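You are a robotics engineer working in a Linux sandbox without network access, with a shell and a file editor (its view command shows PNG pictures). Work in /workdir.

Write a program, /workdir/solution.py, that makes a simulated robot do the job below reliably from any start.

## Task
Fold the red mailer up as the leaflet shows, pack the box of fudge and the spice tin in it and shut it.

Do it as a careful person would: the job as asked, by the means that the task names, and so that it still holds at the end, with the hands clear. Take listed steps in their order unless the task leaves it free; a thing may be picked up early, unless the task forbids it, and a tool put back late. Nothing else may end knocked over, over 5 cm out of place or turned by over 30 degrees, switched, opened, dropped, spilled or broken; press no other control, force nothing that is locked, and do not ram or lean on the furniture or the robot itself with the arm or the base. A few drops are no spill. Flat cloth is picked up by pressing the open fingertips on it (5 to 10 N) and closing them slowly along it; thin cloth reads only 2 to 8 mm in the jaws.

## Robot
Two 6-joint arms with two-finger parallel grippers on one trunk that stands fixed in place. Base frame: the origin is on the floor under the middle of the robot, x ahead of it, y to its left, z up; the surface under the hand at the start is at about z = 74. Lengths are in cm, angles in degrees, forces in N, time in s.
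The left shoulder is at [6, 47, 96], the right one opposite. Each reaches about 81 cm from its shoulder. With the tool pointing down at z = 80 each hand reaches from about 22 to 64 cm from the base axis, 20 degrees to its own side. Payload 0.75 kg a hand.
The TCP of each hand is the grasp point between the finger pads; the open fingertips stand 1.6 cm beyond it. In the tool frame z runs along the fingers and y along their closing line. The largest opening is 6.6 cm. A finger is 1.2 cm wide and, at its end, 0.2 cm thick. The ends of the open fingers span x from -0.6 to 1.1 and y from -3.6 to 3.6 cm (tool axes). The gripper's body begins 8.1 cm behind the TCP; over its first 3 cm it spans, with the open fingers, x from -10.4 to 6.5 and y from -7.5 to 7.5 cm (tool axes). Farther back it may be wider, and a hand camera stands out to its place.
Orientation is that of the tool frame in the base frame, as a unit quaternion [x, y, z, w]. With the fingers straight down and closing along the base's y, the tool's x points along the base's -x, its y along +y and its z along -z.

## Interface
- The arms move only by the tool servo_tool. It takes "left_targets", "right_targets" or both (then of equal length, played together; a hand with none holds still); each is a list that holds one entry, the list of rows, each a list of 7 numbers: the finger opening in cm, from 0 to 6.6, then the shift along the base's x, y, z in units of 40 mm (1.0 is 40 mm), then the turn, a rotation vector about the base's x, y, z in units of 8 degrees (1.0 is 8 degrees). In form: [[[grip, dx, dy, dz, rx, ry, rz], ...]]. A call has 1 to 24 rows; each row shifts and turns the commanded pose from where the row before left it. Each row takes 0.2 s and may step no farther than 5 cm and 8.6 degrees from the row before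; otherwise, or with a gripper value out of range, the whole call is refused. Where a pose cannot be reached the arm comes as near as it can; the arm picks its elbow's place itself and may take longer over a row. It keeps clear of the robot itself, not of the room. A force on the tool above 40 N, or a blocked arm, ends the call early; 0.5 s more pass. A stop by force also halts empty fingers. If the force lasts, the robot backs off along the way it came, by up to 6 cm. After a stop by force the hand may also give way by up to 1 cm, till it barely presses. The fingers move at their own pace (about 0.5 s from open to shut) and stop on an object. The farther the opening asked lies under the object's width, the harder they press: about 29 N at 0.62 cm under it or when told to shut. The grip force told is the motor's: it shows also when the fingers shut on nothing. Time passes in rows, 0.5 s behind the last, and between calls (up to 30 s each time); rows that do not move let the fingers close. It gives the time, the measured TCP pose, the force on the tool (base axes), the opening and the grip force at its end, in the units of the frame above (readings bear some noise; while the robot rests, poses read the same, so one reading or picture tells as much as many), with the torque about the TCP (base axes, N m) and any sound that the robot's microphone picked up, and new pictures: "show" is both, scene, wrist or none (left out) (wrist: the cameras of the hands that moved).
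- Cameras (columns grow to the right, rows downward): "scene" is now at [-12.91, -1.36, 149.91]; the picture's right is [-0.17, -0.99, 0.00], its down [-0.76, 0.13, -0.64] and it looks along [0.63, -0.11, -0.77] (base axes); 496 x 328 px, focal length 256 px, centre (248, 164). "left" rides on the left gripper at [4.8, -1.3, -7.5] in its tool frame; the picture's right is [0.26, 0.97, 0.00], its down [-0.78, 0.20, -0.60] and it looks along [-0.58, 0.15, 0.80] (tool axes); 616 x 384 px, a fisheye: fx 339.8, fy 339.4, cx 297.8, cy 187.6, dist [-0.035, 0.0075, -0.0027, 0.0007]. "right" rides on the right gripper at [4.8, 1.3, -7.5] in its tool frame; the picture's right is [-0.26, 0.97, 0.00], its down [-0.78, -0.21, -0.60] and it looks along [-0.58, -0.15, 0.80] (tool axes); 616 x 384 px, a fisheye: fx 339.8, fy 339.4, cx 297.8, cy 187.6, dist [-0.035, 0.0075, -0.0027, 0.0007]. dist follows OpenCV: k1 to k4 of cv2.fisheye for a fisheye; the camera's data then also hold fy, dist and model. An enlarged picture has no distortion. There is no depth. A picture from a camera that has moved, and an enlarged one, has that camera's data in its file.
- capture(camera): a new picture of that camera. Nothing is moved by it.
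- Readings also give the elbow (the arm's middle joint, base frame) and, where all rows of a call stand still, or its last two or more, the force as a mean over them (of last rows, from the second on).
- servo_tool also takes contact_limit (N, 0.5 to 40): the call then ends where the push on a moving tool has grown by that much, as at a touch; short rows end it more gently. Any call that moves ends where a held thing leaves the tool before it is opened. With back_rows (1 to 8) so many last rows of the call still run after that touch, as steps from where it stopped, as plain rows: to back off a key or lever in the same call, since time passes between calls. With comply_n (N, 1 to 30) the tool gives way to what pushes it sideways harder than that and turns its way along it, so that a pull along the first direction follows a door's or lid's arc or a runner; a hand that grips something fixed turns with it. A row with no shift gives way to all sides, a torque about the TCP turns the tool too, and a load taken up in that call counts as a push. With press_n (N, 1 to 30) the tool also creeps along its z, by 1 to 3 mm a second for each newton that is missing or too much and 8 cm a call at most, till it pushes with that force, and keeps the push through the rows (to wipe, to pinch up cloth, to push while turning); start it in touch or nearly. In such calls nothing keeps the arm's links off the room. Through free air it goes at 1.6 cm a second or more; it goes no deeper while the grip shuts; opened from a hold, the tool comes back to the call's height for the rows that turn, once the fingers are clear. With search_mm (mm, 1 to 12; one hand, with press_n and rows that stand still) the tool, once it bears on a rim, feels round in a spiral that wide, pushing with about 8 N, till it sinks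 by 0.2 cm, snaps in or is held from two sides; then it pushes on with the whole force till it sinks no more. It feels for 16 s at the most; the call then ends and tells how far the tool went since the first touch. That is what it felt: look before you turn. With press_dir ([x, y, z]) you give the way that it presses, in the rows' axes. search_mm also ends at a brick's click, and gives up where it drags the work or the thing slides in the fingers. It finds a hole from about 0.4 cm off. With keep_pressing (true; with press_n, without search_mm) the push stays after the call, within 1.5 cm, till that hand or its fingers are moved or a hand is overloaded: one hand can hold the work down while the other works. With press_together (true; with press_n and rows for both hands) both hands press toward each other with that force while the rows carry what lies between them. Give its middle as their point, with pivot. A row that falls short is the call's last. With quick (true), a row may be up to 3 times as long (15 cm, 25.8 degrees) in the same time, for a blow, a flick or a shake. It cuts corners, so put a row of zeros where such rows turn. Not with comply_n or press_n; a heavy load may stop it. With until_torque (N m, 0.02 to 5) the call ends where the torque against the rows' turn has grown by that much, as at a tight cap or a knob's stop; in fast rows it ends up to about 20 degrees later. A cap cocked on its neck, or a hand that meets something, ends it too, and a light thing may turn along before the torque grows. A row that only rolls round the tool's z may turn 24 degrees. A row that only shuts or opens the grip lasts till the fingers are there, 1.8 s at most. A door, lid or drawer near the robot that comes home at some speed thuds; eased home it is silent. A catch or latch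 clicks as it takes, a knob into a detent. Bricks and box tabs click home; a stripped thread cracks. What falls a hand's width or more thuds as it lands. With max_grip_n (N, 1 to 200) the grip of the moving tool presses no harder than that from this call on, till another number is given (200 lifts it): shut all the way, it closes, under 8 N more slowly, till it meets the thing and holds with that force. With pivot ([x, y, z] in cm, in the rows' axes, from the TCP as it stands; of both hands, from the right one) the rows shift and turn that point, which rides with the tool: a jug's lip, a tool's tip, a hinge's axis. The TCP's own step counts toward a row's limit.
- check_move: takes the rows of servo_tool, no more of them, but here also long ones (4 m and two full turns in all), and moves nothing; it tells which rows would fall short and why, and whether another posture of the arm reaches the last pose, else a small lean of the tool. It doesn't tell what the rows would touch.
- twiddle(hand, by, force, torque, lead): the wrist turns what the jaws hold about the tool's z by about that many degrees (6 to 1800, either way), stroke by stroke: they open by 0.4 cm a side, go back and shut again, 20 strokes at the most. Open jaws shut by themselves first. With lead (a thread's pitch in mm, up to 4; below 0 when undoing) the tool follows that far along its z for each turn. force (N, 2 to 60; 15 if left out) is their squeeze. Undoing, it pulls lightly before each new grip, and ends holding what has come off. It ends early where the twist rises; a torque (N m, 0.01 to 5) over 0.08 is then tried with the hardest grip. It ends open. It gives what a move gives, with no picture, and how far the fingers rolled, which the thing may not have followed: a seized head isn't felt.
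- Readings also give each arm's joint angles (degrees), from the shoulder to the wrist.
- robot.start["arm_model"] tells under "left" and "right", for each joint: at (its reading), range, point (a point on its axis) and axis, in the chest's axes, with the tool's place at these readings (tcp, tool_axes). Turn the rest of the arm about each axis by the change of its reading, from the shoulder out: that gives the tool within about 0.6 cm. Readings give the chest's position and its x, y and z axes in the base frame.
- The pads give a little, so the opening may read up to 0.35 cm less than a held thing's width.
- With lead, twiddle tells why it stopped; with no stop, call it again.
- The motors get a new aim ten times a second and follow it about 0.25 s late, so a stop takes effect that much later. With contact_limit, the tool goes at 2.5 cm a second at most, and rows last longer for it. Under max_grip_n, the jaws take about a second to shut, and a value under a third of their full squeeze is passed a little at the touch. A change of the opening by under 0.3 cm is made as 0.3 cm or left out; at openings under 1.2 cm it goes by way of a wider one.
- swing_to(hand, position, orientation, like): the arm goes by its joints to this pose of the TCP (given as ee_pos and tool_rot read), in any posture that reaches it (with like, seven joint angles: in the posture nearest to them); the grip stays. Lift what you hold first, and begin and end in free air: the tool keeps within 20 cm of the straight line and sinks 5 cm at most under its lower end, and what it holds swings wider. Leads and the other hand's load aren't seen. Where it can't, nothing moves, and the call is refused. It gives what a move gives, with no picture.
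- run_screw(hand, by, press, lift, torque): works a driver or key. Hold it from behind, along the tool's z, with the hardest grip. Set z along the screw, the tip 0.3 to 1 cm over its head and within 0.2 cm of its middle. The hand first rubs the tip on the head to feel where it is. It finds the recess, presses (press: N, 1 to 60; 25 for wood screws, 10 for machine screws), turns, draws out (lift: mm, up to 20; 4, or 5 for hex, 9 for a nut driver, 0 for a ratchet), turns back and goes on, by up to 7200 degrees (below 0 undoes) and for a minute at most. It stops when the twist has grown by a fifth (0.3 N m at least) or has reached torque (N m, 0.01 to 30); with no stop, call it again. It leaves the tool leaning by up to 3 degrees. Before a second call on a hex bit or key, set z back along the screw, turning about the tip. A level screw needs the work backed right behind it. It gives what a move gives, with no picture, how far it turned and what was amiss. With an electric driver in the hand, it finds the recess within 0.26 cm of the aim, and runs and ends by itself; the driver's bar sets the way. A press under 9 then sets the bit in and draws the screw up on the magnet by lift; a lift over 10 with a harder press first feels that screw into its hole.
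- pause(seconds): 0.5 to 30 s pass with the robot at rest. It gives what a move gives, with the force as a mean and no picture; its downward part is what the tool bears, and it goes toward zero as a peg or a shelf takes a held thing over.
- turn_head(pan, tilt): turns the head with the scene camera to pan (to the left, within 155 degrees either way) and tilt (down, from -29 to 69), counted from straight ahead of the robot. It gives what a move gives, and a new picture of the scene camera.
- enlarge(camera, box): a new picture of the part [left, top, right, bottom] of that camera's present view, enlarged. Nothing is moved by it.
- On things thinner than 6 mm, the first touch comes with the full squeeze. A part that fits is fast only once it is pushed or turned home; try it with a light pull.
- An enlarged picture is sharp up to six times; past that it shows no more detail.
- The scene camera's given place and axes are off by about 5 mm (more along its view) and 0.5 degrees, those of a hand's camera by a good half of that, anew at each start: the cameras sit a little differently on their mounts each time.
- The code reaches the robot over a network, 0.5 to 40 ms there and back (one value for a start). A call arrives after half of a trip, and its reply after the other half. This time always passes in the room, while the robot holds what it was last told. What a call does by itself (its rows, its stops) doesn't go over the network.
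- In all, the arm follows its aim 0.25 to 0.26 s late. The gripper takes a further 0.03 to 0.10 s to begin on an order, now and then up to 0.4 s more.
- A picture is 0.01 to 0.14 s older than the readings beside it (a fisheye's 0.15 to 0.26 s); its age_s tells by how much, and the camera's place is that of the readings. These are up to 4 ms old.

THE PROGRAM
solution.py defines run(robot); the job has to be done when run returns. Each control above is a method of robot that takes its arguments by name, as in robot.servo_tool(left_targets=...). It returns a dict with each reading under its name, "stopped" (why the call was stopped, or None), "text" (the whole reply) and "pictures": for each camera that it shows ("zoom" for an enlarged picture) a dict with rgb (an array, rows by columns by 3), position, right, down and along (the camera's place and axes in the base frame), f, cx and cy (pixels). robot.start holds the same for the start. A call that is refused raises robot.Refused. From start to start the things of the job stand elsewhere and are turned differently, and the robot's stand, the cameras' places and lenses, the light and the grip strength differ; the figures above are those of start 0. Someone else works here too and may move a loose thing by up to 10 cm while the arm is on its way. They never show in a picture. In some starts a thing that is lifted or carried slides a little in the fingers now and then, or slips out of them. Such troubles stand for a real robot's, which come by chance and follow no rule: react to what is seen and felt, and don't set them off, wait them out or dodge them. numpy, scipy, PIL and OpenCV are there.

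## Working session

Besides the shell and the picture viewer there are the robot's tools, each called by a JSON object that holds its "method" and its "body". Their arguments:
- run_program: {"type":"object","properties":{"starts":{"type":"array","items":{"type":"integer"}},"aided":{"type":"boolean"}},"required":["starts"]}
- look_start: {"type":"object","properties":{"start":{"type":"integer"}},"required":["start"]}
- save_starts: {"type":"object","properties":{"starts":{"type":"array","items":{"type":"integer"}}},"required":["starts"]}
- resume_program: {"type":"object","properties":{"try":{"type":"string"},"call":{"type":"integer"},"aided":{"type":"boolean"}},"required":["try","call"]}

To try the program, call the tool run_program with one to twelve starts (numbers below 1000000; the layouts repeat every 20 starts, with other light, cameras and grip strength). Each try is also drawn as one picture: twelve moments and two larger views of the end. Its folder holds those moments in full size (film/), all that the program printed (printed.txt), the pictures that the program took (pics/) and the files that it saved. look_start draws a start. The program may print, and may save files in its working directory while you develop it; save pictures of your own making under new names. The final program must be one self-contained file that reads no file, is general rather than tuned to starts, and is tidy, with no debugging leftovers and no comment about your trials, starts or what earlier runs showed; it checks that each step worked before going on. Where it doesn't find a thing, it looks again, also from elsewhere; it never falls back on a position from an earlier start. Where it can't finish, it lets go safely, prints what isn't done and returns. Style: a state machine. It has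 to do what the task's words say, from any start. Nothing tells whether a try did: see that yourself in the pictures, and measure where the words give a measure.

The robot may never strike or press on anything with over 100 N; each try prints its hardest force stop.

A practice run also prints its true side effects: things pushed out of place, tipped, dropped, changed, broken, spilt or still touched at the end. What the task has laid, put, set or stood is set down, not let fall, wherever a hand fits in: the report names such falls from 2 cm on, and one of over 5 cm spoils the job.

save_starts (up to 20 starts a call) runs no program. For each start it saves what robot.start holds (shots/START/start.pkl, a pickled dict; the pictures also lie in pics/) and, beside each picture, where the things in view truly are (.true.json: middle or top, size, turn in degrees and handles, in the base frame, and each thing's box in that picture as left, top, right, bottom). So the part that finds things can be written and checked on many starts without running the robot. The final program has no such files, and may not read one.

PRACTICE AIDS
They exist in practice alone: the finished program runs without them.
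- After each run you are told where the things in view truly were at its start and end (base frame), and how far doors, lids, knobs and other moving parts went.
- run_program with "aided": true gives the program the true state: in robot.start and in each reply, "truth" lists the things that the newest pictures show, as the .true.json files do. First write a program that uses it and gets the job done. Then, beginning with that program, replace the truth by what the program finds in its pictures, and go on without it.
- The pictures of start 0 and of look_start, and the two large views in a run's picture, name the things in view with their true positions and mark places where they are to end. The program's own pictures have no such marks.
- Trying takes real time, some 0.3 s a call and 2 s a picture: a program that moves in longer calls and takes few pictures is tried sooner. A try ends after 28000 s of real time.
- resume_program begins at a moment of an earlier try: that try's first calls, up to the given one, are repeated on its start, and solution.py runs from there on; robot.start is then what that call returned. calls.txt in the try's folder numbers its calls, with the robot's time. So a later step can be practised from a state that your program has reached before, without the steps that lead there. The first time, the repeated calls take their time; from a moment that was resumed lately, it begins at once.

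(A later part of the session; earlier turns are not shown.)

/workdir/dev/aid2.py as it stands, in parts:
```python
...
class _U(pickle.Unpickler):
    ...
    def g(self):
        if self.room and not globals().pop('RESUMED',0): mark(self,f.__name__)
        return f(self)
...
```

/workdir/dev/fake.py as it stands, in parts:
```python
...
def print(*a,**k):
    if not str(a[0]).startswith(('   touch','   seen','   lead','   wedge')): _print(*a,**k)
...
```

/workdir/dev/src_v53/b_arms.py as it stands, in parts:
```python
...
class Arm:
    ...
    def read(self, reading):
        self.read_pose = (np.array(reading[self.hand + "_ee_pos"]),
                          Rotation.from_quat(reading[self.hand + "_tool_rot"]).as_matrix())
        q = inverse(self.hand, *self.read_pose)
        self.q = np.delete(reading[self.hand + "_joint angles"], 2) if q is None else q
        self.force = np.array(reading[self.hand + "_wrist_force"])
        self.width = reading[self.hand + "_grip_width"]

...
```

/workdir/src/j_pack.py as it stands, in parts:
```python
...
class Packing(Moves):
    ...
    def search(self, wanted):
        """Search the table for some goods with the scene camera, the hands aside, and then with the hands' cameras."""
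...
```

View /tmp/m.png

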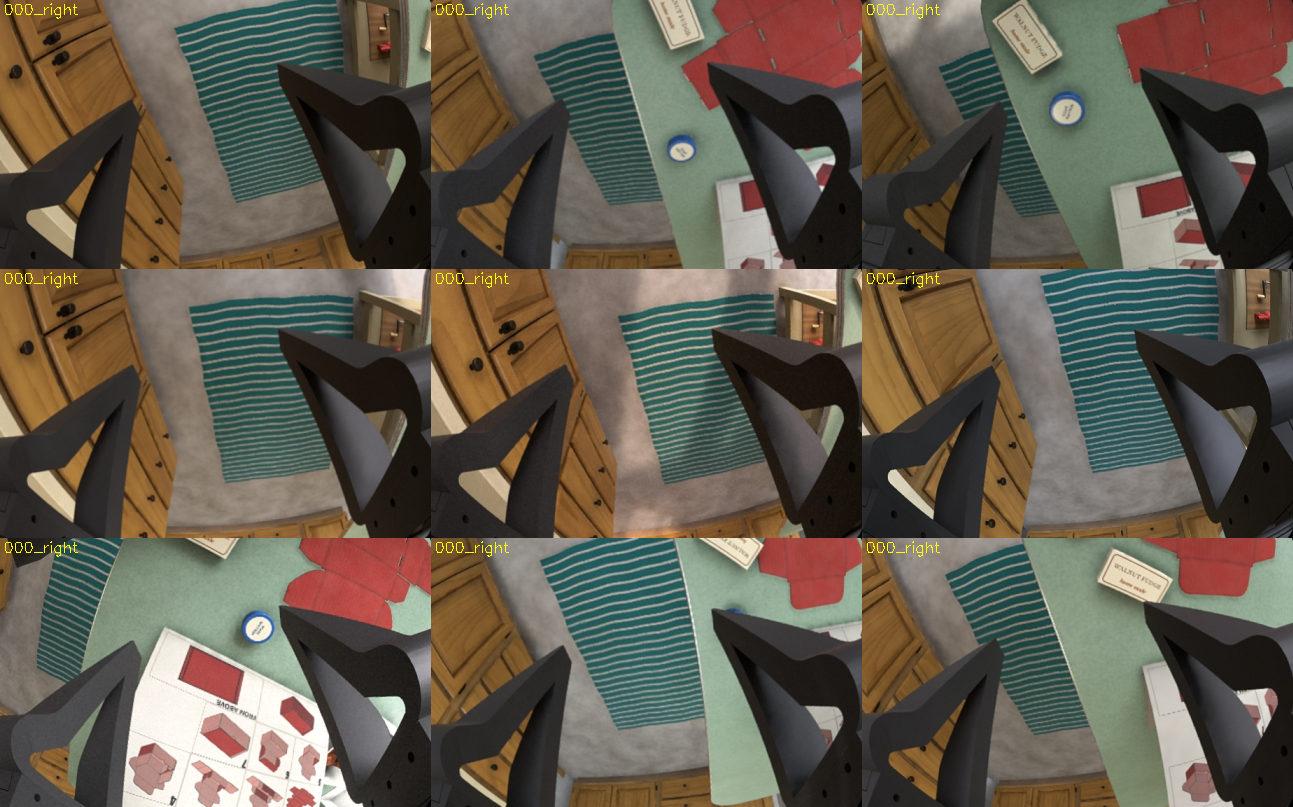

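```bash
cd /workdir; cat src/k_lid.py; sed -n '/^def lid_pinch/,$p' src/f_poses.py | head -120; grep -n "^def \|^[A-Z_]* =" src/f_poses.py
```

```text
# --------------------------------------------------------------------------
# Shutting the lid
# --------------------------------------------------------------------------
class Closing(Moves):
    """Moves on the lid, its wings and its flap."""

    def hold_lid(self, side):
        """Pinch the standing lid from the side, over its flat wing."""
        hand = HAND_OF[side]
        ready, near, *hold = wing_sweep(self.mailer, side, ((8.5, 2.5, 5.0), (-2.8, 2.5, 5.0), (-2.8, 0.8, 1.6), (-2.8, 0.0, SHUT)))
        self.travel({hand: ready})
        self.rig.line(hand, near, step=1.5, free=True)
        self.rig.line(hand, *hold, step=0.5, settle=4, max_grip_n=200)
        self.note("lid held")
        self.check_pinch(hand, "the lid", 1)

    def fold_wing(self, side):
        """Sweep a wing over and pinch it to the lid; the box turns under the push, so the finger follows it by sight."""
        hand, name = HAND_OF[side], "wing " + side
        ready, behind = wing_sweep(self.mailer, side, ((8.0, -2.8, 1.5), WING_SWEEP[0]))
        self.travel({hand: ready})
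        self.rig.line(hand, behind, step=1.5, free=True)
        for steps in (WING_SWEEP[1:4], WING_SWEEP[3:5], WING_SWEEP[4:6]):
            self.rig.line(hand, *wing_sweep(self.mailer, side, steps), step=0.8, settle=1)
            self.expect({name: max(self.mailer.angles[name], np.degrees(np.arctan2(*steps[-1][1::-1])))})
            self.note("sweeping")
            self.look(slack=1.2, loose={"lid": 3})
        *rest, pinch = wing_sweep(self.mailer, side, WING_SWEEP[5:])
        self.rig.line(hand, *rest, step=0.8)
        self.rig.line(hand, pinch, step=0.5, settle=3, max_grip_n=200)
        self.note("wing pinched")
        self.check_pinch(hand, "the wing", 2)
        self.expect({name: 170.0})

    def leave_lid(self, side, *steps):
        self.rig.line(HAND_OF[side], *wing_sweep(self.mailer, side, steps), step=0.9, free=True)
        self.expect({"wing " + side: min(self.mailer.angles["wing " + side], 94.0)})
        self.note("lid left")

    def fold_flap(self):
        """With the lid held: sweep the flap over and keep it and the lid in a wedge."""
        beside, *sweep = flap_sweep(self.mailer)
        self.travel({"left": beside})
        self.rig.line("left", sweep[0], step=1.5, free=True)
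        wide, snug = (wedge(self.mailer, 0.0, slack=slack) for slack in (2.0, 0.0))
        for part in (sweep[:4], sweep[3:5], sweep[4:], [sweep[-1], wide]):
            self.rig.follow({"left": through(part, 0.8)}, settle=1)
        self.rig.line("left", snug, step=0.25, settle=1)
        self.expect({"flap": FLAP_ANGLE - 3})
        self.note("flap")
        print("   wedge lag", f1(self.rig["left"].pose[0] - snug[0], 2))  # dev
        if self.rig["left"].pose[0][2] > snug[0][2] + 0.6:
            raise Trouble("the flap did not fold far enough")

    def hold_wall_top(self):
        self.come_down({"right": wall_top(self.mailer)}, above=1.5)
        self.look("right")
        self.rig.line("right", moved(wall_top(self.mailer), 0.5 * UP), step=0.5, free=True)
        self.rig.press("right", 4)
        self.rig.press("right", 15, keep_pressing=True)
        self.note("wall top held")

    def tuck_flap(self):
        """Lower the lid in the wedge till the flap is behind the front wall; returns by how much the command leads the hand."""
        m, lead = self.mailer, np.zeros(3)
        self.rig.follow({"left": [wedge(m, angle) for angle in range(4, 41, 4)]})
        for flap in FLAP_ANGLE + np.array([0, 4, 8]):
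            for angles in (range(42, 49, 3), range(51, 59, 2), range(59, TUCKED + 1, 2)):
                self.rig.follow({"left": [moved(wedge(m, angle, flap), lead) for angle in angles]}, settle=1)
                lead = self.rig.insist("left", wedge(m, angles[-1], flap), lead)
                print("   lead", f1(lead, 2))  # dev
                self.note("lowering")
            if self.rig["left"].pose[0][2] < wedge(m, TUCKED, flap)[0][2] + 0.9:
                return lead
            self.rig.follow({"left": [wedge(m, angle, flap) for angle in range(TUCKED - 3, 39, -3)]})
            lead = np.zeros(3)
        self.rig.follow({"left": [wedge(m, angle) for angle in range(36, -25, -4)]})
        self.expect({"lid": 3.0, "flap": 65.0})
        raise Trouble("something keeps the lid from going down")

    def lower_lid(self):
        """Tuck the flap in, let it go, and push the lid on down with the rear fingertip."""
        m, lead = self.mailer, self.tuck_flap()
        for steps in (((TUCKED, 5.5, -12, 5.6), (TUCKED + 3, 6.0, -6)), ((80, 6.4, 0), (88, 6.8, 6))):
            self.rig.line("left", *[moved(on_lid(m, *step), lead * UP) for step in steps], step=0.5)
            self.note("shutting")
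        self.rise("left", height=TABLE + 10.5)
        self.expect({"lid": 85.0, "flap": 92.0, "wing L": 90.0, "wing R": 90.0})

    def press_lid(self):
        """Press the lid home near its front edge."""
        arm = self.rig["left"]
        self.come_down({"left": lid_front(self.mailer)}, above=2.2, height=85.0)
        self.rig.line("left", moved(arm.target, -2.0 * UP), step=0.3)
        self.push_down("left", 6)
        self.push_down("left", 14, rows=10)
        self.rig.call("pause", seconds=15)
        self.note("pressed")
        self.let_go("left")
        self.expect({"lid": 90.0, "flap": 90.0})

    def see_lid(self):
        """Find the lid's angle from the white frame printed on it; a lid that hides the frame counts as half open."""
        camera = self.eyes.zoom(self.mailer.at(0, 0, 5), 14)
        u, v = np.meshgrid(np.arange(-8.4, 8.45, 0.1), np.arange(-6.0, 6.05, 0.1))
        off_line = np.maximum(np.abs(u) - 6.68, np.abs(v) - 4.29)[12:-12, 12:-12].astype("f4")

        def likeness(angle, turn):
            R, t = self.mailer.changed((0, 0, turn), {"back": 90.0, "lid": angle}).panel_poses()["lid"]
            rgb = np.nan_to_num(sample(camera["image"], project(camera, np.dstack([u, v + 17.14, 0 * u - CARD / 2]) @ R.T + t)))
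            return np.nan_to_num(cv2.matchTemplate(rgb[..., 1] / (rgb[..., 0] + 1), np.exp(-(off_line / 0.15) ** 2), cv2.TM_CCOEFF_NORMED,
                                                   mask=(np.abs(off_line) < 0.55).astype("f4")), posinf=0).max()

        score, angle = max((likeness(angle, turn), angle) for angle in range(96, 50, -2) for turn in (-2, -1, 0, 1, 2))
        self.expect({"lid": float(angle) if score > 0.5 else 45.0})
        self.note(f"lid seen {angle} {score:.2f}")
6:HAND_OF = {"L": "left", "R": "right"}
7:OTHER = {"left": "right", "right": "left", "L": "R", "R": "L"}
10:FRONT_WALL = Fold("front", (3.5, -5.4), (0, -1), 6.5, (-1, 0), (8, -9), OPEN, 12.5)
11:FRONT_EDGE = FRONT_WALL._replace(lean=(1, -11))
12:BACK_EARS = {side: Fold("back ear " + side, (s * 8.48, 7.2), (s, 0), 4.97, (0, -1), (13 * s, 0), 3.2, 8) for side, s in SIDES.items()}
13:SIDE_WALLS = {side: Fold("inner " + side, (s * 15.33, -0.5), (s, 0), 6.95, (0, 1), (9 * s, -3), 4.6, 10) for side, s in SIDES.items()}
16:FRONT_PINS = Pin("left", (2.5, 3.3), (-20, 20), 270), Pin("left", (-4.0, 3.3), (-20, 20), 270)
17:EAR_PINS = {"R": Pin("left", (-4.0, 2.0), (-18, 0), 345), "L": Pin("right", (4.0, 2.0), (18, 0), 195)}
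20:WIDE = 5.9
21:FIRST_PINCHES = {"L": ((1.8, 3.2), 18), "R": ((1.8, 3.2), 5)}
22:SECOND_PINCH = (3.2, 3.1), 30
24:WING_SWEEP = ((4.5, -2.8, 1.5), (4.5, -0.8, 2.0), (4.4, 1.0, 3.6), (3.8, 2.5, 5.4), (2.5, 3.7, 6.2), (0.8, 4.2, 6.2),
26:WING_LEAVING = ((-2.9, 1.2, 2.0), (-2.4, 2.2, 3.6), (-1.4, 3.1, 5.0), (0.2, 3.6, 5.0), (1.8, 3.3, 5.0), (7.0, 3.0, 5.0))
27:EAR_SWEEP = ((4.0, -2.1, SHUT), (4.0, -0.4, 1.2), (3.9, 0.8, 2.2), (3.2, 2.2, 3.6), (1.8, 3.3, 4.7), (0.2, 3.6, 5.0),
29:FLAP_SWEEP = ((4.8, -2.8, 1.5), (4.8, -0.8, 2.0), (4.8, 1.4, 4.0), (4.5, 3.3, 6.0), (3.4, 4.7, OPEN), (1.8, 5.1, OPEN), (0.0, 4.8, 6.2))
32:PAD = TIP - [0.0, 0.0, 0.65]
33:PITCH = 13.0
34:PACKED = {FUDGE: (-3.3, 0.45, 9.0), TIN: (3.5, 0.4, -9.0)}
37:def toward_shoulder(hand, point):
41:def frame(m, lean, closing, camera):
45:def carried(pose, m, place):
51:def pinning(m, pin):
56:def finger_at(m, fold, angle, gap=0.0, depth=0.0):
71:def edge_angle(m, fold):
78:def sweep_round(crease, out, ahead, R, steps):
83:def ear_sweep(m, side, steps=EAR_SWEEP):
91:def front_pinch(m, side):
96:def back_ear_pinch(m, side, spot, lean):
102:def round_back_crease(m, pose, angle):
107:def astride(m, side, height, opening, inward=0.0):
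112:def side_frame(m, side, lean, back=-9.0):
116:def side_point(m, side, outer, top, inner, reach, gap=0.0):
124:def side_push(m, side, outer, top, inner, depth, gap=0.0, opening=4.6):
135:def side_roll(m, side, outer, top, inner, reach, lean, opening=None, gap=0.0):
142:def side_foot(m, side, opening):
147:def wall_pinch(m, side, height, opening):
152:def wall_top(m):
157:def wing_sweep(m, side, steps):
165:def lid_frame(m, lean):
170:def flap_sweep(m):
177:def wedge(m, lid, flap=FLAP_ANGLE, slack=0.0):
185:def on_lid(m, lid, reach, lean, opening=OPEN):
191:def lid_front(m):
195:def grasp_at(item, pitch, opening=OPEN):
201:def packed(m, goods, back=0.0):
```

```bash
cd /workdir; cat src/h_moves.py
```

```text
# --------------------------------------------------------------------------
# Getting the hands to the mailer, holding it and moving it about
# --------------------------------------------------------------------------
ASIDE = {hand: (np.array([27.0, -50.0 * s, 97.0]), tool_frame(-UP, [0, 1, 0]), OPEN) for hand, s in MIRROR.items()}


class Moves:
    """What both hands do at every stage."""

    def __init__(self, rig):
        self.rig, self.eyes = rig, Eyes(rig)
        self.mailer = self.room = self.plan = None

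    def expect(self, angles):
        self.mailer = self.mailer.changed(angles=angles)

    def look(self, *hands, slack=0.8, loose=()):
        """Bring the mailer's place and its loose creases up to date; with little slack it must not have moved far."""
        before = self.mailer
        self.mailer = self.eyes.follow_mailer(before, hands, slack, dict(loose))
        if slack < 1.0 and apart(before, self.mailer) > 4.0:
            raise Trouble("the mailer is not where it was")

    def rest_pose(self, hand):
        s = -MIRROR[hand]
        return np.array([31.0, 5.0 + 27.0 * s, 95.0]), hand_frame([0, 0, 0], [1, 0, 0], [0, -s, 0]), self.rig[hand].grip

    def rise(self, *hands, height=84.0, **options):
        """Up until the fingertips are at a height: straight, or slanting as little as the other hand and the arms' reach allow."""
        low = [self.rig[hand] for hand in hands if self.rig[hand].tips[2] < height - 0.5]
        for ahead, aside in ((0, 0), (0, 0.15), (0.2, 0.15), (0, 0.4), (0.4, 0.4), (0, 0.8)) if low else ():
            ways = {arm.hand: through([arm.pose, moved(arm.pose, (height - arm.tips[2]) * np.array([ahead, -aside * MIRROR[arm.hand], 1.0]))], 2.5) for arm in low}
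            if not self.rig.hindrance(ways):
                self.rig.follow(ways, free=True, **options)
                return
        if low:
            raise Trouble("found no way up for the hands")

    def leeway(self, pose, other):
        """How far a hand keeps from the other hand, the robot's platform, the mailer and the things on the table."""
        return min(hands_gap(pose, other), platform_gap(pose), self.mailer.clearance([pose]), self.room.gap(hand_cloud(pose)))

    def route(self, hand, goal, other=None, held=None):
        """A way through free air, straight by the joints or round by some roomy poses.

        held is a carried item in the tool's axes; it is kept low, but clear of the table.
        """
        arm, other = self.rig[hand], other or self.rig[OTHER[hand]].pose
        start, s, load, card = arm.target, MIRROR[hand], held and held.points, self.mailer.standing()
        floor = min((p + R @ TIP)[2] for p, R, _ in (start, goal)) - 0.5

        def aloft(pose):
            p, R, _ = pose
            return moved(pose, UP * max(0.0, floor - (p + R @ TIP)[2], TABLE + 2.3 - (p + load @ R.T)[:, 2].min() if held else 0.0))

        def leeway(pose):
            if not held:
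                return self.leeway(pose, other)
            points = pose[0] + load @ pose[1].T
            return min(self.leeway(moved(pose, 0, held.goods.width), other), cdist(points, card).min(), self.room.gap(points))

        need = min(1.8, leeway(start) - 0.3, leeway(goal) - 0.3)
        shifts = [(0, 0, 0), (0, 0, 4), (0, 0, 8), (-1, -7 * s, 3), (-2, -14 * s, 6), (-7, 0, 4), (-14, 0, 6), (-4, 7 * s, 4)]
        shifts += [(0, -4 * s, 0), (3, -8 * s, 0), (-4, -4 * s, 0)] if held else []
        poses = [moved(end, np.array(shift)) for end in (start, goal) for shift in shifts] + [self.rest_pose(hand)]
        last, rest = len(shifts), len(poses) - 1

        @lru_cache(maxsize=None)
        def leg(a, b):
            if a == b:
                return []
            if b == last or arm.can_reach([poses[b]]):
                way = [aloft(pose) for pose in arm.joint_way(poses[b], poses[a])]
                if all(leeway(pose) > need and joint_margin(arm.joints(*pose[:2])) > -2 for pose in way):
                    return way + way[-1:] * (b != last)
            return None

        def length(chain):
            return sum(np.linalg.norm((poses[a][0] - poses[b][0]) * [1, 1, 4 if held else 1]) + 2 * (a != b) for a, b in zip(chain, chain[1:]))

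        for chain in sorted(((0, a, *middle, last + b, last) for a in range(last) for b in range(last) for middle in ((), (rest,))), key=length):
            if all(leg(a, b) is not None for a, b in zip(chain, chain[1:])):
                return [pose for a, b in zip(chain, chain[1:]) for pose in leg(a, b)]
        raise Trouble(f"found no free way for the {hand} hand")

    def travel(self, goals):
        """Move hands through free air, together where their ways keep apart."""
        if len(goals) == 2:
            try:
                ways = {hand: self.route(hand, goals[hand], goals[OTHER[hand]]) for hand in HANDS}
            except Trouble:
                ways = None
            if ways and min(hands_gap(*[way[min(k, len(way) - 1)] for way in ways.values()]) for k in range(max(map(len, ways.values())))) > 2:
                self.rig.follow(ways, free=True)
                return
        for hand in sorted(goals, key=lambda hand: -hands_gap(goals[hand], self.rig[OTHER[hand]].pose)):
            self.rig.follow({hand: self.route(hand, goals[hand])}, free=True)

    def withdraw(self, *hands):
        self.rise(*hands)
        goals = {hand: self.rest_pose(hand) for hand in hands}
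        self.travel({hand: goal for hand, goal in goals.items() if steps_between(self.rig[hand].pose, goal, 2.0, 8.0) > 1})

    def come_down(self, poses, above=0.7, height=83.0):
        """Bring hands from above to a little over some poses."""
        self.travel({hand: moved(pose, UP * max(above + 1, height - (pose[0] + pose[1] @ TIP)[2])) for hand, pose in poses.items()})
        for gap, step in ((above + 1, 2.5), (above, 0.6)):
            self.rig.follow({hand: through([self.rig[hand].target, moved(pose, UP * gap)], step) for hand, pose in poses.items()}, free=True)

    def push_down(self, hand, force, **options):
        """Push straight down; the soft arm needs a command that slants toward its shoulder for that."""
        return self.rig.press(hand, force, unit(-UP + 0.3 * toward_shoulder(hand, self.rig[hand].tips)), **options)

    def hold_down(self, hand, force):
        """From a light touch, build up a push that lasts."""
        for _ in range(3):
            if not (self.push_down(hand, force / 2, rows=4) or self.push_down(hand, force, keep_pressing=True)):
                return
        raise Trouble(f"the {hand} hand could not hold the mailer down")

    def touch(self, hand, wedged=False):
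        """Lower the fingertips onto flat card, and correct the hand's own height by that; wedged fingers may stop short."""
        arm = self.rig[hand]
        for _ in range(3):
            self.push_down(hand, 4)
            R = arm.pose[1]
            error = TABLE + CARD - (arm.tips[2] - 0.5 * abs(R[2, 0]) - (arm.width / 2 + 0.1) * abs(R[2, 1]))
            print("   touch", hand, f1(error, 2))  # dev
            if error > -0.9 - wedged:
                arm.base[2] += np.clip(error, -0.5 if wedged else -0.9, 0.8)
                return
        raise Trouble(f"something is in the way of the {hand} fingertips")

    def open_fingers(self, hand, opening):
        """Open the fingers, and only then lift the limit on their squeeze."""
        pose = moved(self.rig[hand].target, 0, opening)
        self.rig.follow({hand: [pose]}, settle=2)
        self.rig.follow({hand: [pose]}, max_grip_n=200)

    def let_go(self, hand, opening=None, height=84.0):
        """Take the load off a hand, open it and lift it clear; one that points sideways first draws back."""
        arm = self.rig[hand]
        if arm.force[2] > 12:
            self.push_down(hand, 3)
        if opening is not None:
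            self.open_fingers(hand, opening)
        backward = -arm.pose[1][:, 2]
        if backward[2] < 0.6:
            self.rig.line(hand, moved(arm.pose, 9 * backward), free=True)
        self.rise(hand, height=height)

    def pin(self, pin):
        """Hold the base down with shut fingertips."""
        self.come_down({pin.hand: pinning(self.mailer, pin)}, above=0.5)
        self.touch(pin.hand)
        self.hold_down(pin.hand, 21)
        self.note("pinned")

    def clamp(self, hand):
        """Pinch what stands between the fingers, with their tips pressed on the base."""
        self.push_down(hand, 4)
        self.rig[hand].grip = SHUT
        self.push_down(hand, 5, rows=8, max_grip_n=200)
        self.hold_down(hand, 18)
        self.note("clamped")

    def check_pinch(self, hand, what, layers):
        if not layers * CARD - 0.2 < self.rig[hand].width < layers * CARD + 0.45:
            raise Trouble(f"the {hand} hand missed {what}")

    def carry(self, hands, stage):
        """Slide the mailer to a stage's place with the hands that pinch it."""
        m, goal = self.mailer, self.plan.places[stage]
        if apart(m, goal) < 0.6:
            return
        holds = [(hand, self.rig[hand].target) for hand in hands]
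        places = self.plan.way(m, goal, holds)
        ways = {hand: [carried(pose, m, place) for place in places[1:]] for hand, pose in holds}
        for free in set(HANDS) - set(hands):
            if min(hands_gap(pose, self.rig[free].pose) for pose in ways[OTHER[free]]) < 1.5:
                self.withdraw(free)
        self.rig.follow(ways, settle=2)
        self.mailer = places[-1]
        self.note("carried")

    def slide_ways(self, places):
        """A way for a fingertip of each hand on flat card, along as many of some places as the hands can follow."""
        m, options = places[0], {hand: [] for hand in HANDS}
        spots = [("base", 0, 0), ("lid", 0, 17), ("flap", 0, 25)] + [(f"{name} {side}", s * u, v) for side, s in SIDES.items()
                                                                     for name, u, v in (("outer", 12, 0), ("inner", 19, 0), ("wing", 10.5, 17.5))]
        panels = m.panel_poses()
        for name, *spot in spots + [("base", -5.5, 0.5), ("base", 5.5, 0.5)]:
            points = [place.at(*spot, CARD) for place in places]
            for hand in HANDS if panels[name][0][2, 2] > 0.998 else ():
                for lean, turn in ((0, 0), (15, 0), (30, 0), (42, 0), (0, 45), (15, 45), (30, 45)):
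                    poses = [tips_at(point, hand_frame(lean * back, np.cross(UP, camera), camera))
                             for point in points for back in [toward_shoulder(hand, point)] for camera in [rot_z(-MIRROR[hand] * turn) @ back]]
                    count = next((k for k, (point, pose) in enumerate(zip(points, poses)) if self.room.past_edge(point) > -1.0
                                  or self.room.gap(hand_cloud(pose)) < 1.5 or not self.rig[hand].can_reach([pose, moved(pose, 9 * UP)], 5)), len(poses))
                    if count > 2 and m.clearance([poses[0], poses[0]]) > 1.0:
                        options[hand].append((40.0 * count / len(poses) - 0.1 * lean - 0.02 * turn, spot, poses[:count]))
        pairs = sorted(((min(a[0], b[0]) + 0.6 * min(np.hypot(*np.subtract(a[1], b[1])), 32), a[2], b[2])
                        for a in options["left"] for b in options["right"]), key=lambda pair: -pair[0])
        for _, left, right in pairs:
            both = list(zip(left, right))
            if all(a[0][1] > b[0][1] and hands_gap(a, b) > 2.5 for a, b in both[::4] + both[-1:]):
                return {"left": left[:len(both)], "right": right[:len(both)]}
        raise Trouble("found no way to slide the blank")

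    def slide(self, goal):
        """Slide the blank toward a place with a fingertip of each hand on it."""
        rig, ways = self.rig, self.slide_ways(self.plan.way(self.mailer, goal))
        self.come_down({hand: ways[hand][0] for hand in HANDS}, above=1.5)
        self.look()
        rig.follow({hand: through([rig[hand].target, moved(ways[hand][0], 0.5 * UP)], 0.6) for hand in HANDS}, free=True)
        for hand in HANDS:
            self.touch(hand)
            self.push_down(hand, 9)
        before = np.array([rig[hand].tips for hand in HANDS])
        ways = {hand: [moved(pose, UP * (rig[hand].tips[2] - TABLE - CARD)) for pose in ways[hand][1:]] for hand in HANDS}
        for _ in range(4):
            rig.follow(ways, settle=1, press_n=9, press_dir=[0.0, 0.0, -1.0])
            self.note("sliding")
            if max(np.linalg.norm((ways[hand][-1][0] - rig[hand].pose[0])[:2]) for hand in HANDS) < 0.3:
                break
            ways = {hand: through([rig[hand].pose, ways[hand][-1]], 0.5) for hand in HANDS}
        after = np.array([rig[hand].tips for hand in HANDS])
        turn = wrap(np.degrees(np.angle(complex(*(after[0] - after[1])[:2]) / complex(*(before[0] - before[1])[:2]))))
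        centre = after.mean(0) + rot_z(turn) @ (self.mailer.at(0, 0) - before.mean(0))
        self.mailer = Mailer(centre[0], centre[1], self.mailer.yaw + turn, self.mailer.angles)
        self.withdraw(*HANDS)

    def move_box(self, stage):
        """Take the box by a finished side wall and slide it to a stage's place."""
        m = self.mailer
        for side, hand in HAND_OF.items():
            pose = wall_pinch(m, side, 4.0, 4.6)
            ends = [pose, carried(pose, m, self.plan.places[stage])]
            if m.angles["inner " + side] > 80 and self.rig[hand].can_reach(ends + [moved(end, 6 * UP) for end in ends]):
                self.come_down({hand: pose}, above=0.0, height=84.0)
                self.rig.follow({hand: [moved(pose, 0, SHUT)]}, settle=4, max_grip_n=200)
                self.check_pinch(hand, "the side wall", 3)
                self.look(slack=1.2)
                self.carry([hand], stage)
                self.let_go(hand, 3.0)
                self.withdraw(hand)
                return
        raise Trouble("cannot reach the box to move it")

    def bring(self, stage):
        """See to it that the mailer lies where a stage can be done."""
        for _ in range(12):
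            if self.plan.suits(stage, self.mailer):
                return
            self.withdraw(*HANDS)
            if self.mailer.angles["inner L"] > 80:
                self.move_box(stage)
            else:
                self.slide(self.plan.places[stage])
            self.look(slack=1.5)
        raise Trouble("could not bring the mailer into reach")
```

```bash
cd /workdir; sed -n '24,34p;147,194p' src/f_poses.py; W=250 dev/l.sh 053_start152 shut_lid | head -60
```

```text
WING_SWEEP = ((4.5, -2.8, 1.5), (4.5, -0.8, 2.0), (4.4, 1.0, 3.6), (3.8, 2.5, 5.4), (2.5, 3.7, 6.2), (0.8, 4.2, 6.2),
              (-1.0, 3.6, 5.6), (-2.4, 2.3, 3.8), (-2.9, 1.2, 2.0), (-2.9, 0.3, SHUT))
WING_LEAVING = ((-2.9, 1.2, 2.0), (-2.4, 2.2, 3.6), (-1.4, 3.1, 5.0), (0.2, 3.6, 5.0), (1.8, 3.3, 5.0), (7.0, 3.0, 5.0))
EAR_SWEEP = ((4.0, -2.1, SHUT), (4.0, -0.4, 1.2), (3.9, 0.8, 2.2), (3.2, 2.2, 3.6), (1.8, 3.3, 4.7), (0.2, 3.6, 5.0),
             (-1.4, 3.1, 4.5), (-2.4, 2.2, 3.5), (-2.9, 1.2, 2.0), (-2.9, 0.3, SHUT))
FLAP_SWEEP = ((4.8, -2.8, 1.5), (4.8, -0.8, 2.0), (4.8, 1.4, 4.0), (4.5, 3.3, 6.0), (3.4, 4.7, OPEN), (1.8, 5.1, OPEN), (0.0, 4.8, 6.2))
FLAP_SPOT, TUCKED = 0.5, 67

PAD = TIP - [0.0, 0.0, 0.65]
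PITCH = 13.0
PACKED = {FUDGE: (-3.3, 0.45, 9.0), TIN: (3.5, 0.4, -9.0)}
def wall_pinch(m, side, height, opening):
    """Astride a finished side wall."""
    return tips_at(m.at(SIDES[side] * 8.48, -0.5, height), side_frame(m, side, 0), opening)


def wall_top(m):
    """The fingertips on top of the right wall, clear of the lid's way."""
    return tips_at(m.at(8.65, -2.0, 6.8), frame(m, (33, 0), (1, 0), (0, 1)), 0.5)


def wing_sweep(m, side, steps):
    """The sweep of a wing, with the fingers coming nearly level from its side."""
    s, (R, t) = SIDES[side], m.panel_poses()["lid"]
    out, up, ahead = s * R[:, 0], R[:, 1], R[:, 2]
    tool = tool_frame(-out * sind(72) - up * cosd(72), ahead)
    return sweep_round(R @ [s * 7.75, 18.2, 0] + t, out, ahead, tool if tool[2, 0] < 0 else tool @ rot_z(180), steps)


def lid_frame(m, lean):
    """Tool axes for the left hand over the lid; lean is toward the back."""
    return from_rotvec(-lean * m.axes[:, 0]) @ frame(m, (-18, 0), (0, 1), (1, 0))


def flap_sweep(m):
    """A pose beside the flap, then the sweep."""
    R, t = m.panel_poses()["lid"]
    sweep = sweep_round(R @ [FLAP_SPOT, 22.38, 0] + t, R[:, 1], R[:, 2], lid_frame(m, 0), FLAP_SWEEP)
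    return [moved(sweep[0], -9 * R[:, 0]), *sweep]


def wedge(m, lid, flap=FLAP_ANGLE, slack=0.0):
    """One fingertip on the folded flap and the other on the back of the lid, or behind it by some slack."""
    poses = m.changed(angles={"lid": lid, "flap": flap}).panel_poses()
    front, ridge = (R @ [FLAP_SPOT, v, -CARD / 2] + t for (R, t), v in ((poses["flap"], 25.9), (poses["lid"], 22.38)))
    R, normal = lid_frame(m, -min(16.0, lid / 3)), poses["lid"][0][:, 2]
    return tips_at(front, R, min(OPEN, slack + abs((ridge - front) @ normal / (R[:, 1] @ normal))), -m.axes[:, 1])


def on_lid(m, lid, reach, lean, opening=OPEN):
    """The open hand with its rear fingertip on the lid."""
    R, t = m.changed(angles={"lid": lid}).panel_poses()["lid"]
    return tips_at(R @ [FLAP_SPOT, 11.9 + reach, -CARD / 2] + t, lid_frame(m, lean), opening, m.axes[:, 1])


def lid_front(m):
    return tips_at(m.at(0, -3.6, 6.8), lid_frame(m, 5))


#### MARK shut_lid t 948.9 call 567 wall 2407 cpu 22 (34.3 2.3 -80.9)
   look  34.36 2.56 -80.5 moved 0.04 0.22 0.5 n=[222]  ERR 0.06 -0.14 0.5  || dge=(33.9, 6.6, 75.3, -172, 0) || tin=(35.3, 0.5, 75.3, -70, 0) || M=(34.3, 2.7, 74.2, -81, 0)
carried t=966.0 | l (33.57 14.28 3.82) F(1 -4 0) g0.86 | r (30.81 -21.73 20.02) F(1 1 -0) g0.00 || dge=(33.9, 9.9, 75.3, 173, 0) || tin=(33.9, 3.7, 75.3, -83, 0) || M=(33.3, 6.1, 74.2, -95, 0)
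   look  33.26 6.23 -95.6 moved -0.24 0.23 -0.6 n=[242]  ERR -0.04 0.13 -0.6  || dge=(33.9, 10, 75.2, 173, 0) || tin=(33.9, 3.7, 75.2, -83, 0) || M=(33.3, 6.1, 74.1, -95, 0) | inner L 96.6
lid held t=993.1 | l (39.09 10.51 12.68) F(1 -1 -0) g0.18 | r (30.81 -21.75 20.24) F(1 -1 -0) g0.00 || dge=(33.7, 10, 75.3, 173, 0) || tin=(33.6, 3.7, 75.3, -83, 0) || M=(33, 6.1, 74.2, -95, 0) | back 90.0
   look  33.02 6.23 -96.0 moved -0.24 0.01 -0.4 n=[194]  ERR 0.02 0.13 -1.0 
sweeping t=1005.9 | l (38.96 10.32 12.93) F(-1 1 -3) g0.21 | r (37.82 -6.14 12.55) F(5 -1 -2) g5.41 || dge=(33.6, 10.1, 75.4, 170, 1) || tin=(33.2, 3.8, 75.4, -86, 1) || M=(32.8, 6.3, 74.3, -98, 1) | wing R 27.2
   look  32.87 6.48 -98.8 moved -0.14 0.25 -2.8 n=[203]  ERR 0.07 0.18 -0.8 lid -1/-1.2
sweeping t=1007.5 | r (36.42 -4.69 12.49) F(-0 -4 2) g6.21 || dge=(33.6, 10.2, 75.4, 169, 1) || tin=(33.1, 3.9, 75.4, -87, 1) || M=(32.7, 6.4, 74.3, -100, 1) | lid -1.4 | wing R 59.5
   look  32.72 6.62 -100.2 moved -0.15 0.14 -1.3 n=[204]  ERR 0.02 0.22 -0.2 lid -2/-1.4
sweeping t=1009.3 | l (39.04 10.42 12.97) F(1 2 -2) g0.18 | r (35.64 -2.70 12.74) F(-3 -4 2) g6.24 || dge=(33.7, 10, 75.4, 171, 2) || tin=(33.5, 3.8, 75.4, -85, 2) || M=(33, 6.2, 74.3, -97, 2) | wing R 91.3
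   look  33.06 6.45 -97.8 moved 0.34 -0.16 2.3 n=[200]  ERR 0.06 0.25 -0.8 lid -1/-1.2
wing pinched t=1013.1 | l (39.17 10.47 13.05) F(0 0 -4) g0.18 | r (37.71 0.90 12.68) F(4 2 0) g0.65 || dge=(33.9, 10, 75.5, 172, 2) || tin=(33.9, 3.6, 75.5, -83, 2) || M=(33.2, 6.2, 74.4, -97, 2) | wing R 172.0
lid left t=1016.4 | l (40.52 21.20 12.82) F(2 -0 -3) g3.98 | r (37.58 0.89 12.62) F(2 2 1) g0.65 || dge=(34, 10.1, 75.4, 170, 2) || tin=(33.7, 3.7, 75.5, -85, 2) || M=(33.1, 6.3, 74.3, -99, 2) | lid -2.1
   look  33.18 6.56 -99.1 moved 0.12 0.10 -1.3 n=[224]  ERR 0.08 0.26 -0.1 
sweeping t=1021.4 | l (41.03 17.21 12.56) F(4 2 -2) g5.36 | r (37.31 0.99 12.62) F(1 0 1) g0.65 || dge=(33.6, 10.1, 75.4, 171, 1) || tin=(33.4, 3.7, 75.5, -84, 1) || M=(32.8, 6.4, 74.3, -98, 1) | wing L 24.7
   look  32.83 6.64 -98.7 moved -0.35 0.09 0.4 n=[204]  ERR 0.03 0.24 -0.7 lid -2/-1.9
sweeping t=1023.0 | l (39.54 16.11 12.55) F(4 1 -2) g6.21 | r (37.16 1.05 12.63) F(0 -1 0) g0.65 || dge=(33.3, 10.1, 75.4, 172, 1) || tin=(33.2, 3.7, 75.5, -83, 1) || M=(32.5, 6.3, 74.3, -97, 1) | wing L 48.4
   look  32.61 6.65 -97.6 moved -0.22 0.01 1.1 n=[208]  ERR 0.11 0.35 -0.6 lid -2/-1.9
sweeping t=1024.8 | l (38.27 14.57 12.61) F(3 0 -2) g6.21 | wing L 75.7
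   look  32.62 6.62 -97.4 moved 0.00 -0.03 0.2 n=[215]  ERR 0.12 0.32 -0.4 lid -2/-1.9
wing pinched t=1028.6 | l (38.83 10.74 12.80) F(4 1 1) g0.49 | r (37.35 0.85 12.62) F(0 -1 -0) g0.65 || dge=(33.4, 10, 75.4, 171, 1) || tin=(33.3, 3.7, 75.5, -84, 1) || M=(32.7, 6.2, 74.3, -98, 1) | wing L 172.0
lid left t=1032.1 | l (39.53 20.48 12.73) F(-2 -0 1) g4.97 || dge=(33.6, 10.1, 75.4, 171, 2) || tin=(33.4, 3.7, 75.5, -85, 2) || M=(32.8, 6.3, 74.4, -98, 2) | wing L 92.7
   look  32.85 6.57 -98.5 moved 0.24 -0.05 -1.1 n=[215]  ERR 0.05 0.27 -0.5 
flap t=1051.9 | l (36.86 5.33 16.09) F(4 -3 3) g3.48 | r (37.43 0.87 12.75) F(0 1 0) g0.62 || dge=(34, 9.9, 75.4, 168, 2) || tin=(33.5, 3.6, 75.7, -88, 2) || M=(33, 6.1, 74.5, -101, 2) | flap 103.5 | lid 0.4
   wedge lag (0.28 -0.16 0.27)
lid left t=1055.4 | l (36.60 5.31 15.98) F(2 -2 2) g3.43 | r (35.70 -8.59 12.72) F(3 2 -2) g5.04 || dge=(34.3, 10.1, 75.2, 171, 0) || tin=(33.7, 3.6, 75.2, -87, 0) || M=(33.4, 6.3, 74.1, -98, 0) | flap 95.6 | lid 4.2 | wing R 103.5
   look  33.49 6.58 -98.8 moved 0.64 0.01 -0.3 n=[200]  ERR 0.09 0.28 -0.8 
   look r 33.50 6.58 -98.5 moved 0.01 0.01 0.3 n=[175, 23] (0.19 0.36 0.39) ERR 0.10 0.28 -0.5  | flap 94.3
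wall top held t=1066.4 | l (36.51 5.34 16.11) F(1 -0 2) g3.43 | r (30.40 -1.15 6.73) F(-4 -4 14) g0.42 | back ear R 90.0 | flap 93.0 | front ear R 90.1 | inner R 88.1 | top R 92.2
   lead (0.24 0.54 -0.32)
lowering t=1074.8 | l (31.58 6.23 10.88) F(-3 -4 5) g3.93 | back 91.2 | flap 106.8 | inner R 86.4 | lid 44.5 | top R 94.0
   lead (0.24 0.54 -0.32)
lowering t=1077.2 | l (31.56 6.45 9.52) F(-4 -1 6) g4.45 | flap 110.7 | lid 51.3
   lead (-0.26 0.26 -0.69)
lowering t=1082.6 | l (31.95 6.38 8.00) F(-0 4 12) g5.30 | r (30.40 -1.21 6.63) F(-3 -3 13) g0.26 | back 90.1 | flap 114.4 | lid 59.3
shutting t=1084.2 | l (30.86 6.50 8.32) F(3 2 4) g6.60 || dge=(33.9, 10.3, 75.2, 172, 0) || tin=(33.5, 3.8, 75.2, -85, 0) || M=(33.2, 6.5, 74.1, -97, 0) | flap 106.0 | inner R 85.5 | lid 58.6 | top R 94.9 | wing R 107.3
shutting t=1085.8 | l (30.56 6.51 8.44) F(5 7 15) g6.60 | r (30.40 -1.17 6.59) F(-6 -11 19) g0.10 | flap 105.3 | lid 64.7
#### MARK press_home t 1101.1 call 647 wall 2814 cpu 25 (33.5 6.6 -98.5)
   look  33.17 6.66 -97.1 moved -0.33 0.08 1.4 n=[170]  ERR 0.07 0.16 -0.1  || dge=(33.8, 10.3, 75.3, 172, 0) || tin=(33.4, 3.8, 75.3, -85, 0) || M=(33.1, 6.5, 74.2, -97, 0) | back 91.0 | flap 77.2 | inner R 84.6 | lid 46.3 | wing R 103.3
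pressed t=1126.8 | l (29.38 7.07 6.41) F(-0 -0 15) g0.00 | r (30.96 -21.74 20.29) F(-0 1 -1) g0.49 || dge=(33.8, 10.3, 75.2, 172, 0) || tin=(33.4, 3.8, 75.2, -86, 0) || M=(33.2, 6.5, 74.1, -97, 0) | flap 37.7 | front 91.2 | lid 87.0
   look  33.15 6.88 -97.6 moved -0.02 0.21 -0.6 n=[213]  ERR 0.05 0.28 0.4  || dge=(33.8, 10.5, 75.2, 171, 0) || tin=(33.2, 4, 75.2, -87, 0) || M=(33.1, 6.6, 74.1, -98, 0) | flap 54.1
lid seen 54 0.70 t=1131.8 | l (31.26 31.49 19.77) F(3 -2 -0) g0.00
Trouble at 'press the lid home': the lid did not stay down.
   at press_home
trouble t=1131.8
   look  33.14 6.89 -97.8 moved -0.01 0.01 -0.1 n=[243]  ERR 0.04 0.29 0.2 lid 56/?
#### MARK press_home t 1138.1 call 666 wall 2910 cpu 26 (33.1 6.9 -97.8)
   look  33.15 6.89 -97.8 moved 0.01 0.00 -0.0 n=[242]  ERR 0.05 0.29 0.2 
pressed t=1164.4 | l (29.37 7.32 6.43) F(0 1 13) g0.00 | r (31.26 -21.13 20.16) F(-1 0 -0) g2.11 || dge=(33.8, 10.4, 75.2, 172, 0) || tin=(33.3, 3.8, 75.2, -86, 0) || M=(33.1, 6.5, 74.1, -97, 0) | flap 38.4
   look  33.11 6.77 -97.4 moved -0.03 -0.12 0.3 n=[214]  ERR 0.11 0.27 -0.4  || dge=(33.8, 10.4, 75.2, 171, 0) || tin=(33.2, 3.9, 75.2, -86, 0) || M=(33, 6.5, 74.1, -97, 0) | flap 54.1
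lid seen 54 0.70 t=1169.4 | l (30.72 31.43 19.50) F(3 -2 0) g0.00
Trouble at 'press the lid home': the lid did not stay down.
   at press_home
trouble t=1169.4
   look  33.11 6.78 -97.5 moved -0.01 0.01 -0.1 n=[240]  ERR 0.11 0.28 -0.5 lid 56/?
#### MARK press_home t 1175.7 call 685 wall 2999 cpu 27 (33.1 6.8 -97.5)
   look  33.10 6.78 -97.5 moved -0.00 -0.00 0.0 n=[239]  ERR 0.10 0.28 -0.5 
pressed t=1202.1 | l (29.26 7.27 6.41) F(-2 2 16) g0.00 | r (31.02 -21.79 20.39) F(1 1 -1) g3.69 || dge=(33.8, 10.3, 75.2, 172, 0) || tin=(33.3, 3.8, 75.2, -86, 0) || M=(33.1, 6.4, 74.1, -97, 0) | flap 36.0
   look  33.08 6.75 -97.6 moved -0.03 -0.03 -0.1 n=[214]  ERR 0.08 0.25 -0.6  || dge=(33.7, 10.5, 75.2, 171, 0) || tin=(33.2, 3.9, 75.2, -87, 0) || M=(33, 6.5, 74.1, -97, 0) | flap 54.0
```

```bash
cd /workdir; for d in runs/052_* runs/053_*; do echo -n "${d#runs/} "; python3 - "$d" <<'E'
import sys,re
L=open(sys.argv[1]+'/log.txt').read().split('\n')
o=''
for i,l in enumerate(L):
    if l.startswith('flap ') or l.startswith('wall top held') or l.startswith('lowering'):
        m=re.search(r'flap=(-?[\d.]+)',l); k=re.search(r'lid=(-?[\d.]+)',l); f=re.search(r'\| l \([^)]*\) F\(([^)]*)\)',l)
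        o+=f" {l[:2]}:{k and k.group(1)}/{m and m.group(1)}" + (f" F({f.group(1)})" if l.startswith('lowering') or l.startswith('flap') else '')
    if 'wedge lag' in l: o+=l[12:]
print(o[:230])
E
done
```

```text
052_start121 052_start122 052_start123 052_start125 052_start126 052_start127 052_start129 052_start131 052_start134 052_start135 052_start141 052_start145 053_start140 053_start144 053_start148 053_start149 053_start150 053_start152 053_start153 053_start154 053_start156 
053_start157 053_start158 
053_start159 Traceback (most recent call last):
  File "<stdin>", line 7, in <module>
AttributeError: 'NoneType' object has no attribute 'group'
Traceback (most recent call last):
  File "<stdin>", line 7, in <module>
AttributeError: 'NoneType' object has no attribute 'group'
Traceback (most recent call last):
  File "<stdin>", line 7, in <module>
AttributeError: 'NoneType' object has no attribute 'group'
Traceback (most recent call last):
  File "<stdin>", line 7, in <module>
AttributeError: 'NoneType' object has no attribute 'group'
Traceback (most recent call last):
  File "<stdin>", line 7, in <module>
AttributeError: 'NoneType' object has no attribute 'group'
Traceback (most recent call last):
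  File "<stdin>", line 7, in <module>
AttributeError: 'NoneType' object has no attribute 'group'
Traceback (most recent call last):
  File "<stdin>", line 7, in <module>
AttributeError: 'NoneType' object has no attribute 'group'
Traceback (most recent call last):
  File "<stdin>", line 7, in <module>
AttributeError: 'NoneType' object has no attribute 'group'
Traceback (most recent call last):
  File "<stdin>", line 7, in <module>
AttributeError: 'NoneType' object has no attribute 'group'
Traceback (most recent call last):
  File "<stdin>", line 7, in <module>
AttributeError: 'NoneType' object has no attribute 'group'
Traceback (most recent call last):
  File "<stdin>", line 7, in <module>
AttributeError: 'NoneType' object has no attribute 'group'
Traceback (most recent call last):
  File "<stdin>", line 7, in <module>
AttributeError: 'NoneType' object has no attribute 'group'
Traceback (most recent call last):
  File "<stdin>", line 7, in <module>
AttributeError: 'NoneType' object has no attribute 'group'
Traceback (most recent call last):
  File "<stdin>", line 7, in <module>
AttributeError: 'NoneType' object has no attribute 'group'
Traceback (most recent call last):
  File "<stdin>", line 7, in <module>
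AttributeError: 'NoneType' object has no attribute 'group'
Traceback (most recent call last):
  File "<stdin>", line 7, in <module>
AttributeError: 'NoneType' object has no attribute 'group'
Traceback (most recent call last):
  File "<stdin>", line 7, in <module>
AttributeError: 'NoneType' object has no attribute 'group'
Traceback (most recent call last):
  File "<stdin>", line 7, in <module>
AttributeError: 'NoneType' object has no attribute 'group'
Traceback (most recent call last):
  File "<stdin>", line 7, in <module>
AttributeError: 'NoneType' object has no attribute 'group'
Traceback (most recent call last):
  File "<stdin>", line 7, in <module>
AttributeError: 'NoneType' object has no attribute 'group'
Traceback (most recent call last):
  File "<stdin>", line 7, in <module>
AttributeError: 'NoneType' object has no attribute 'group'
```

```bash
cd /workdir; cat > dev/lids.py <<'E'
import sys,re,glob
for d in sorted(sum((glob.glob(f'/workdir/runs/{a}_*') for a in sys.argv[1:]),[])):
    try: L=open(d+'/log.txt').read().split('\n')
    except OSError: continue
    o=''; st={}; on=False; F=''; H=''
    for l in L:
        for k,v in re.findall(r'\| ([a-z]+(?: ear)?(?: [LR])?) (-?[\d.]+)(?= |$)',l): st[k]=float(v)
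        f=re.search(r'\| l \(([^)]*)\) F\(([^)]*)\) g([\d.]+)',l)
        if f: F=f.group(2); H=f.group(1).split()[2]; G=f.group(3)
        if l.startswith(('flap ','wall top held','lowering','shutting')):
            o+=f" {l[0]}:{st.get('lid',0):.0f}/{st.get('flap',0):.0f}"+(f"({F.split()[2]})" if l[0] in 'ls' else '')
        if 'wedge lag' in l: o+=l[12:].replace(' ',',').replace(',(','(')
        if l.startswith('   lead'): o+=' '+l.split()[-1][:-1]
    print(d.split('/')[-1][:3],d.split('start')[-1],o[:220])
E
python3 dev/lids.py 050 051 052 053; grep -n "FLAP_ANGLE =" src/*; sed -n '/def insist/,/^    def /p;/def press/,/^    def /p' src/b_arms.py
```

```text
src/f_poses.py:19:FRONT_CREASE, EAR_CREASE, FRONT_REST, BACK_HALFWAY, FLAP_ANGLE = 149.0, 162.0, 86.0, 37.0, 114.0
    def insist(self, hand, pose, lead):
        """Lead a loaded hand farther until it truly is at a pose; returns by how much its command then leads."""
        for _ in range(3):
            lag = pose[0] - self[hand].pose[0]
            if np.linalg.norm(lag) < 0.15:
                break
            lead = lead + 0.8 * lag
            lead = lead * min(1.0, 1.3 / np.linalg.norm(lead))
            self.follow({hand: [moved(pose, lead)]}, settle=1)
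        return lead

    def travel(self, goals, **options):
    def press(self, hand, force, direction=-UP, rows=6, **options):
        """Creep along a direction until the hand pushes with this force."""
        arm = self[hand]
        self.call("servo_tool", **{hand + "_targets": [[[float(arm.grip)] + [0.0] * 6] * rows]},
                  press_n=force, press_dir=[float(x) for x in direction], **options)
        arm.goal, arm.time = arm.q.copy(), self.time
        arm.learn()
        if options.get("keep_pressing"):
            self.pushes[hand] = force, direction
        return self.reply["stopped"]

    def renew_pushes(self):Traceback (most recent call last):
  File "/workdir/dev/lids.py", line 11, in <module>
    o+=f" {l[0]}:{st.get('lid',0):.0f}/{st.get('flap',0):.0f}"+(f"({F.split()[2]})" if l[0] in 'ls' else '')
                                                                    ~~~~~~~~~^^^
IndexError: list index out of range
```

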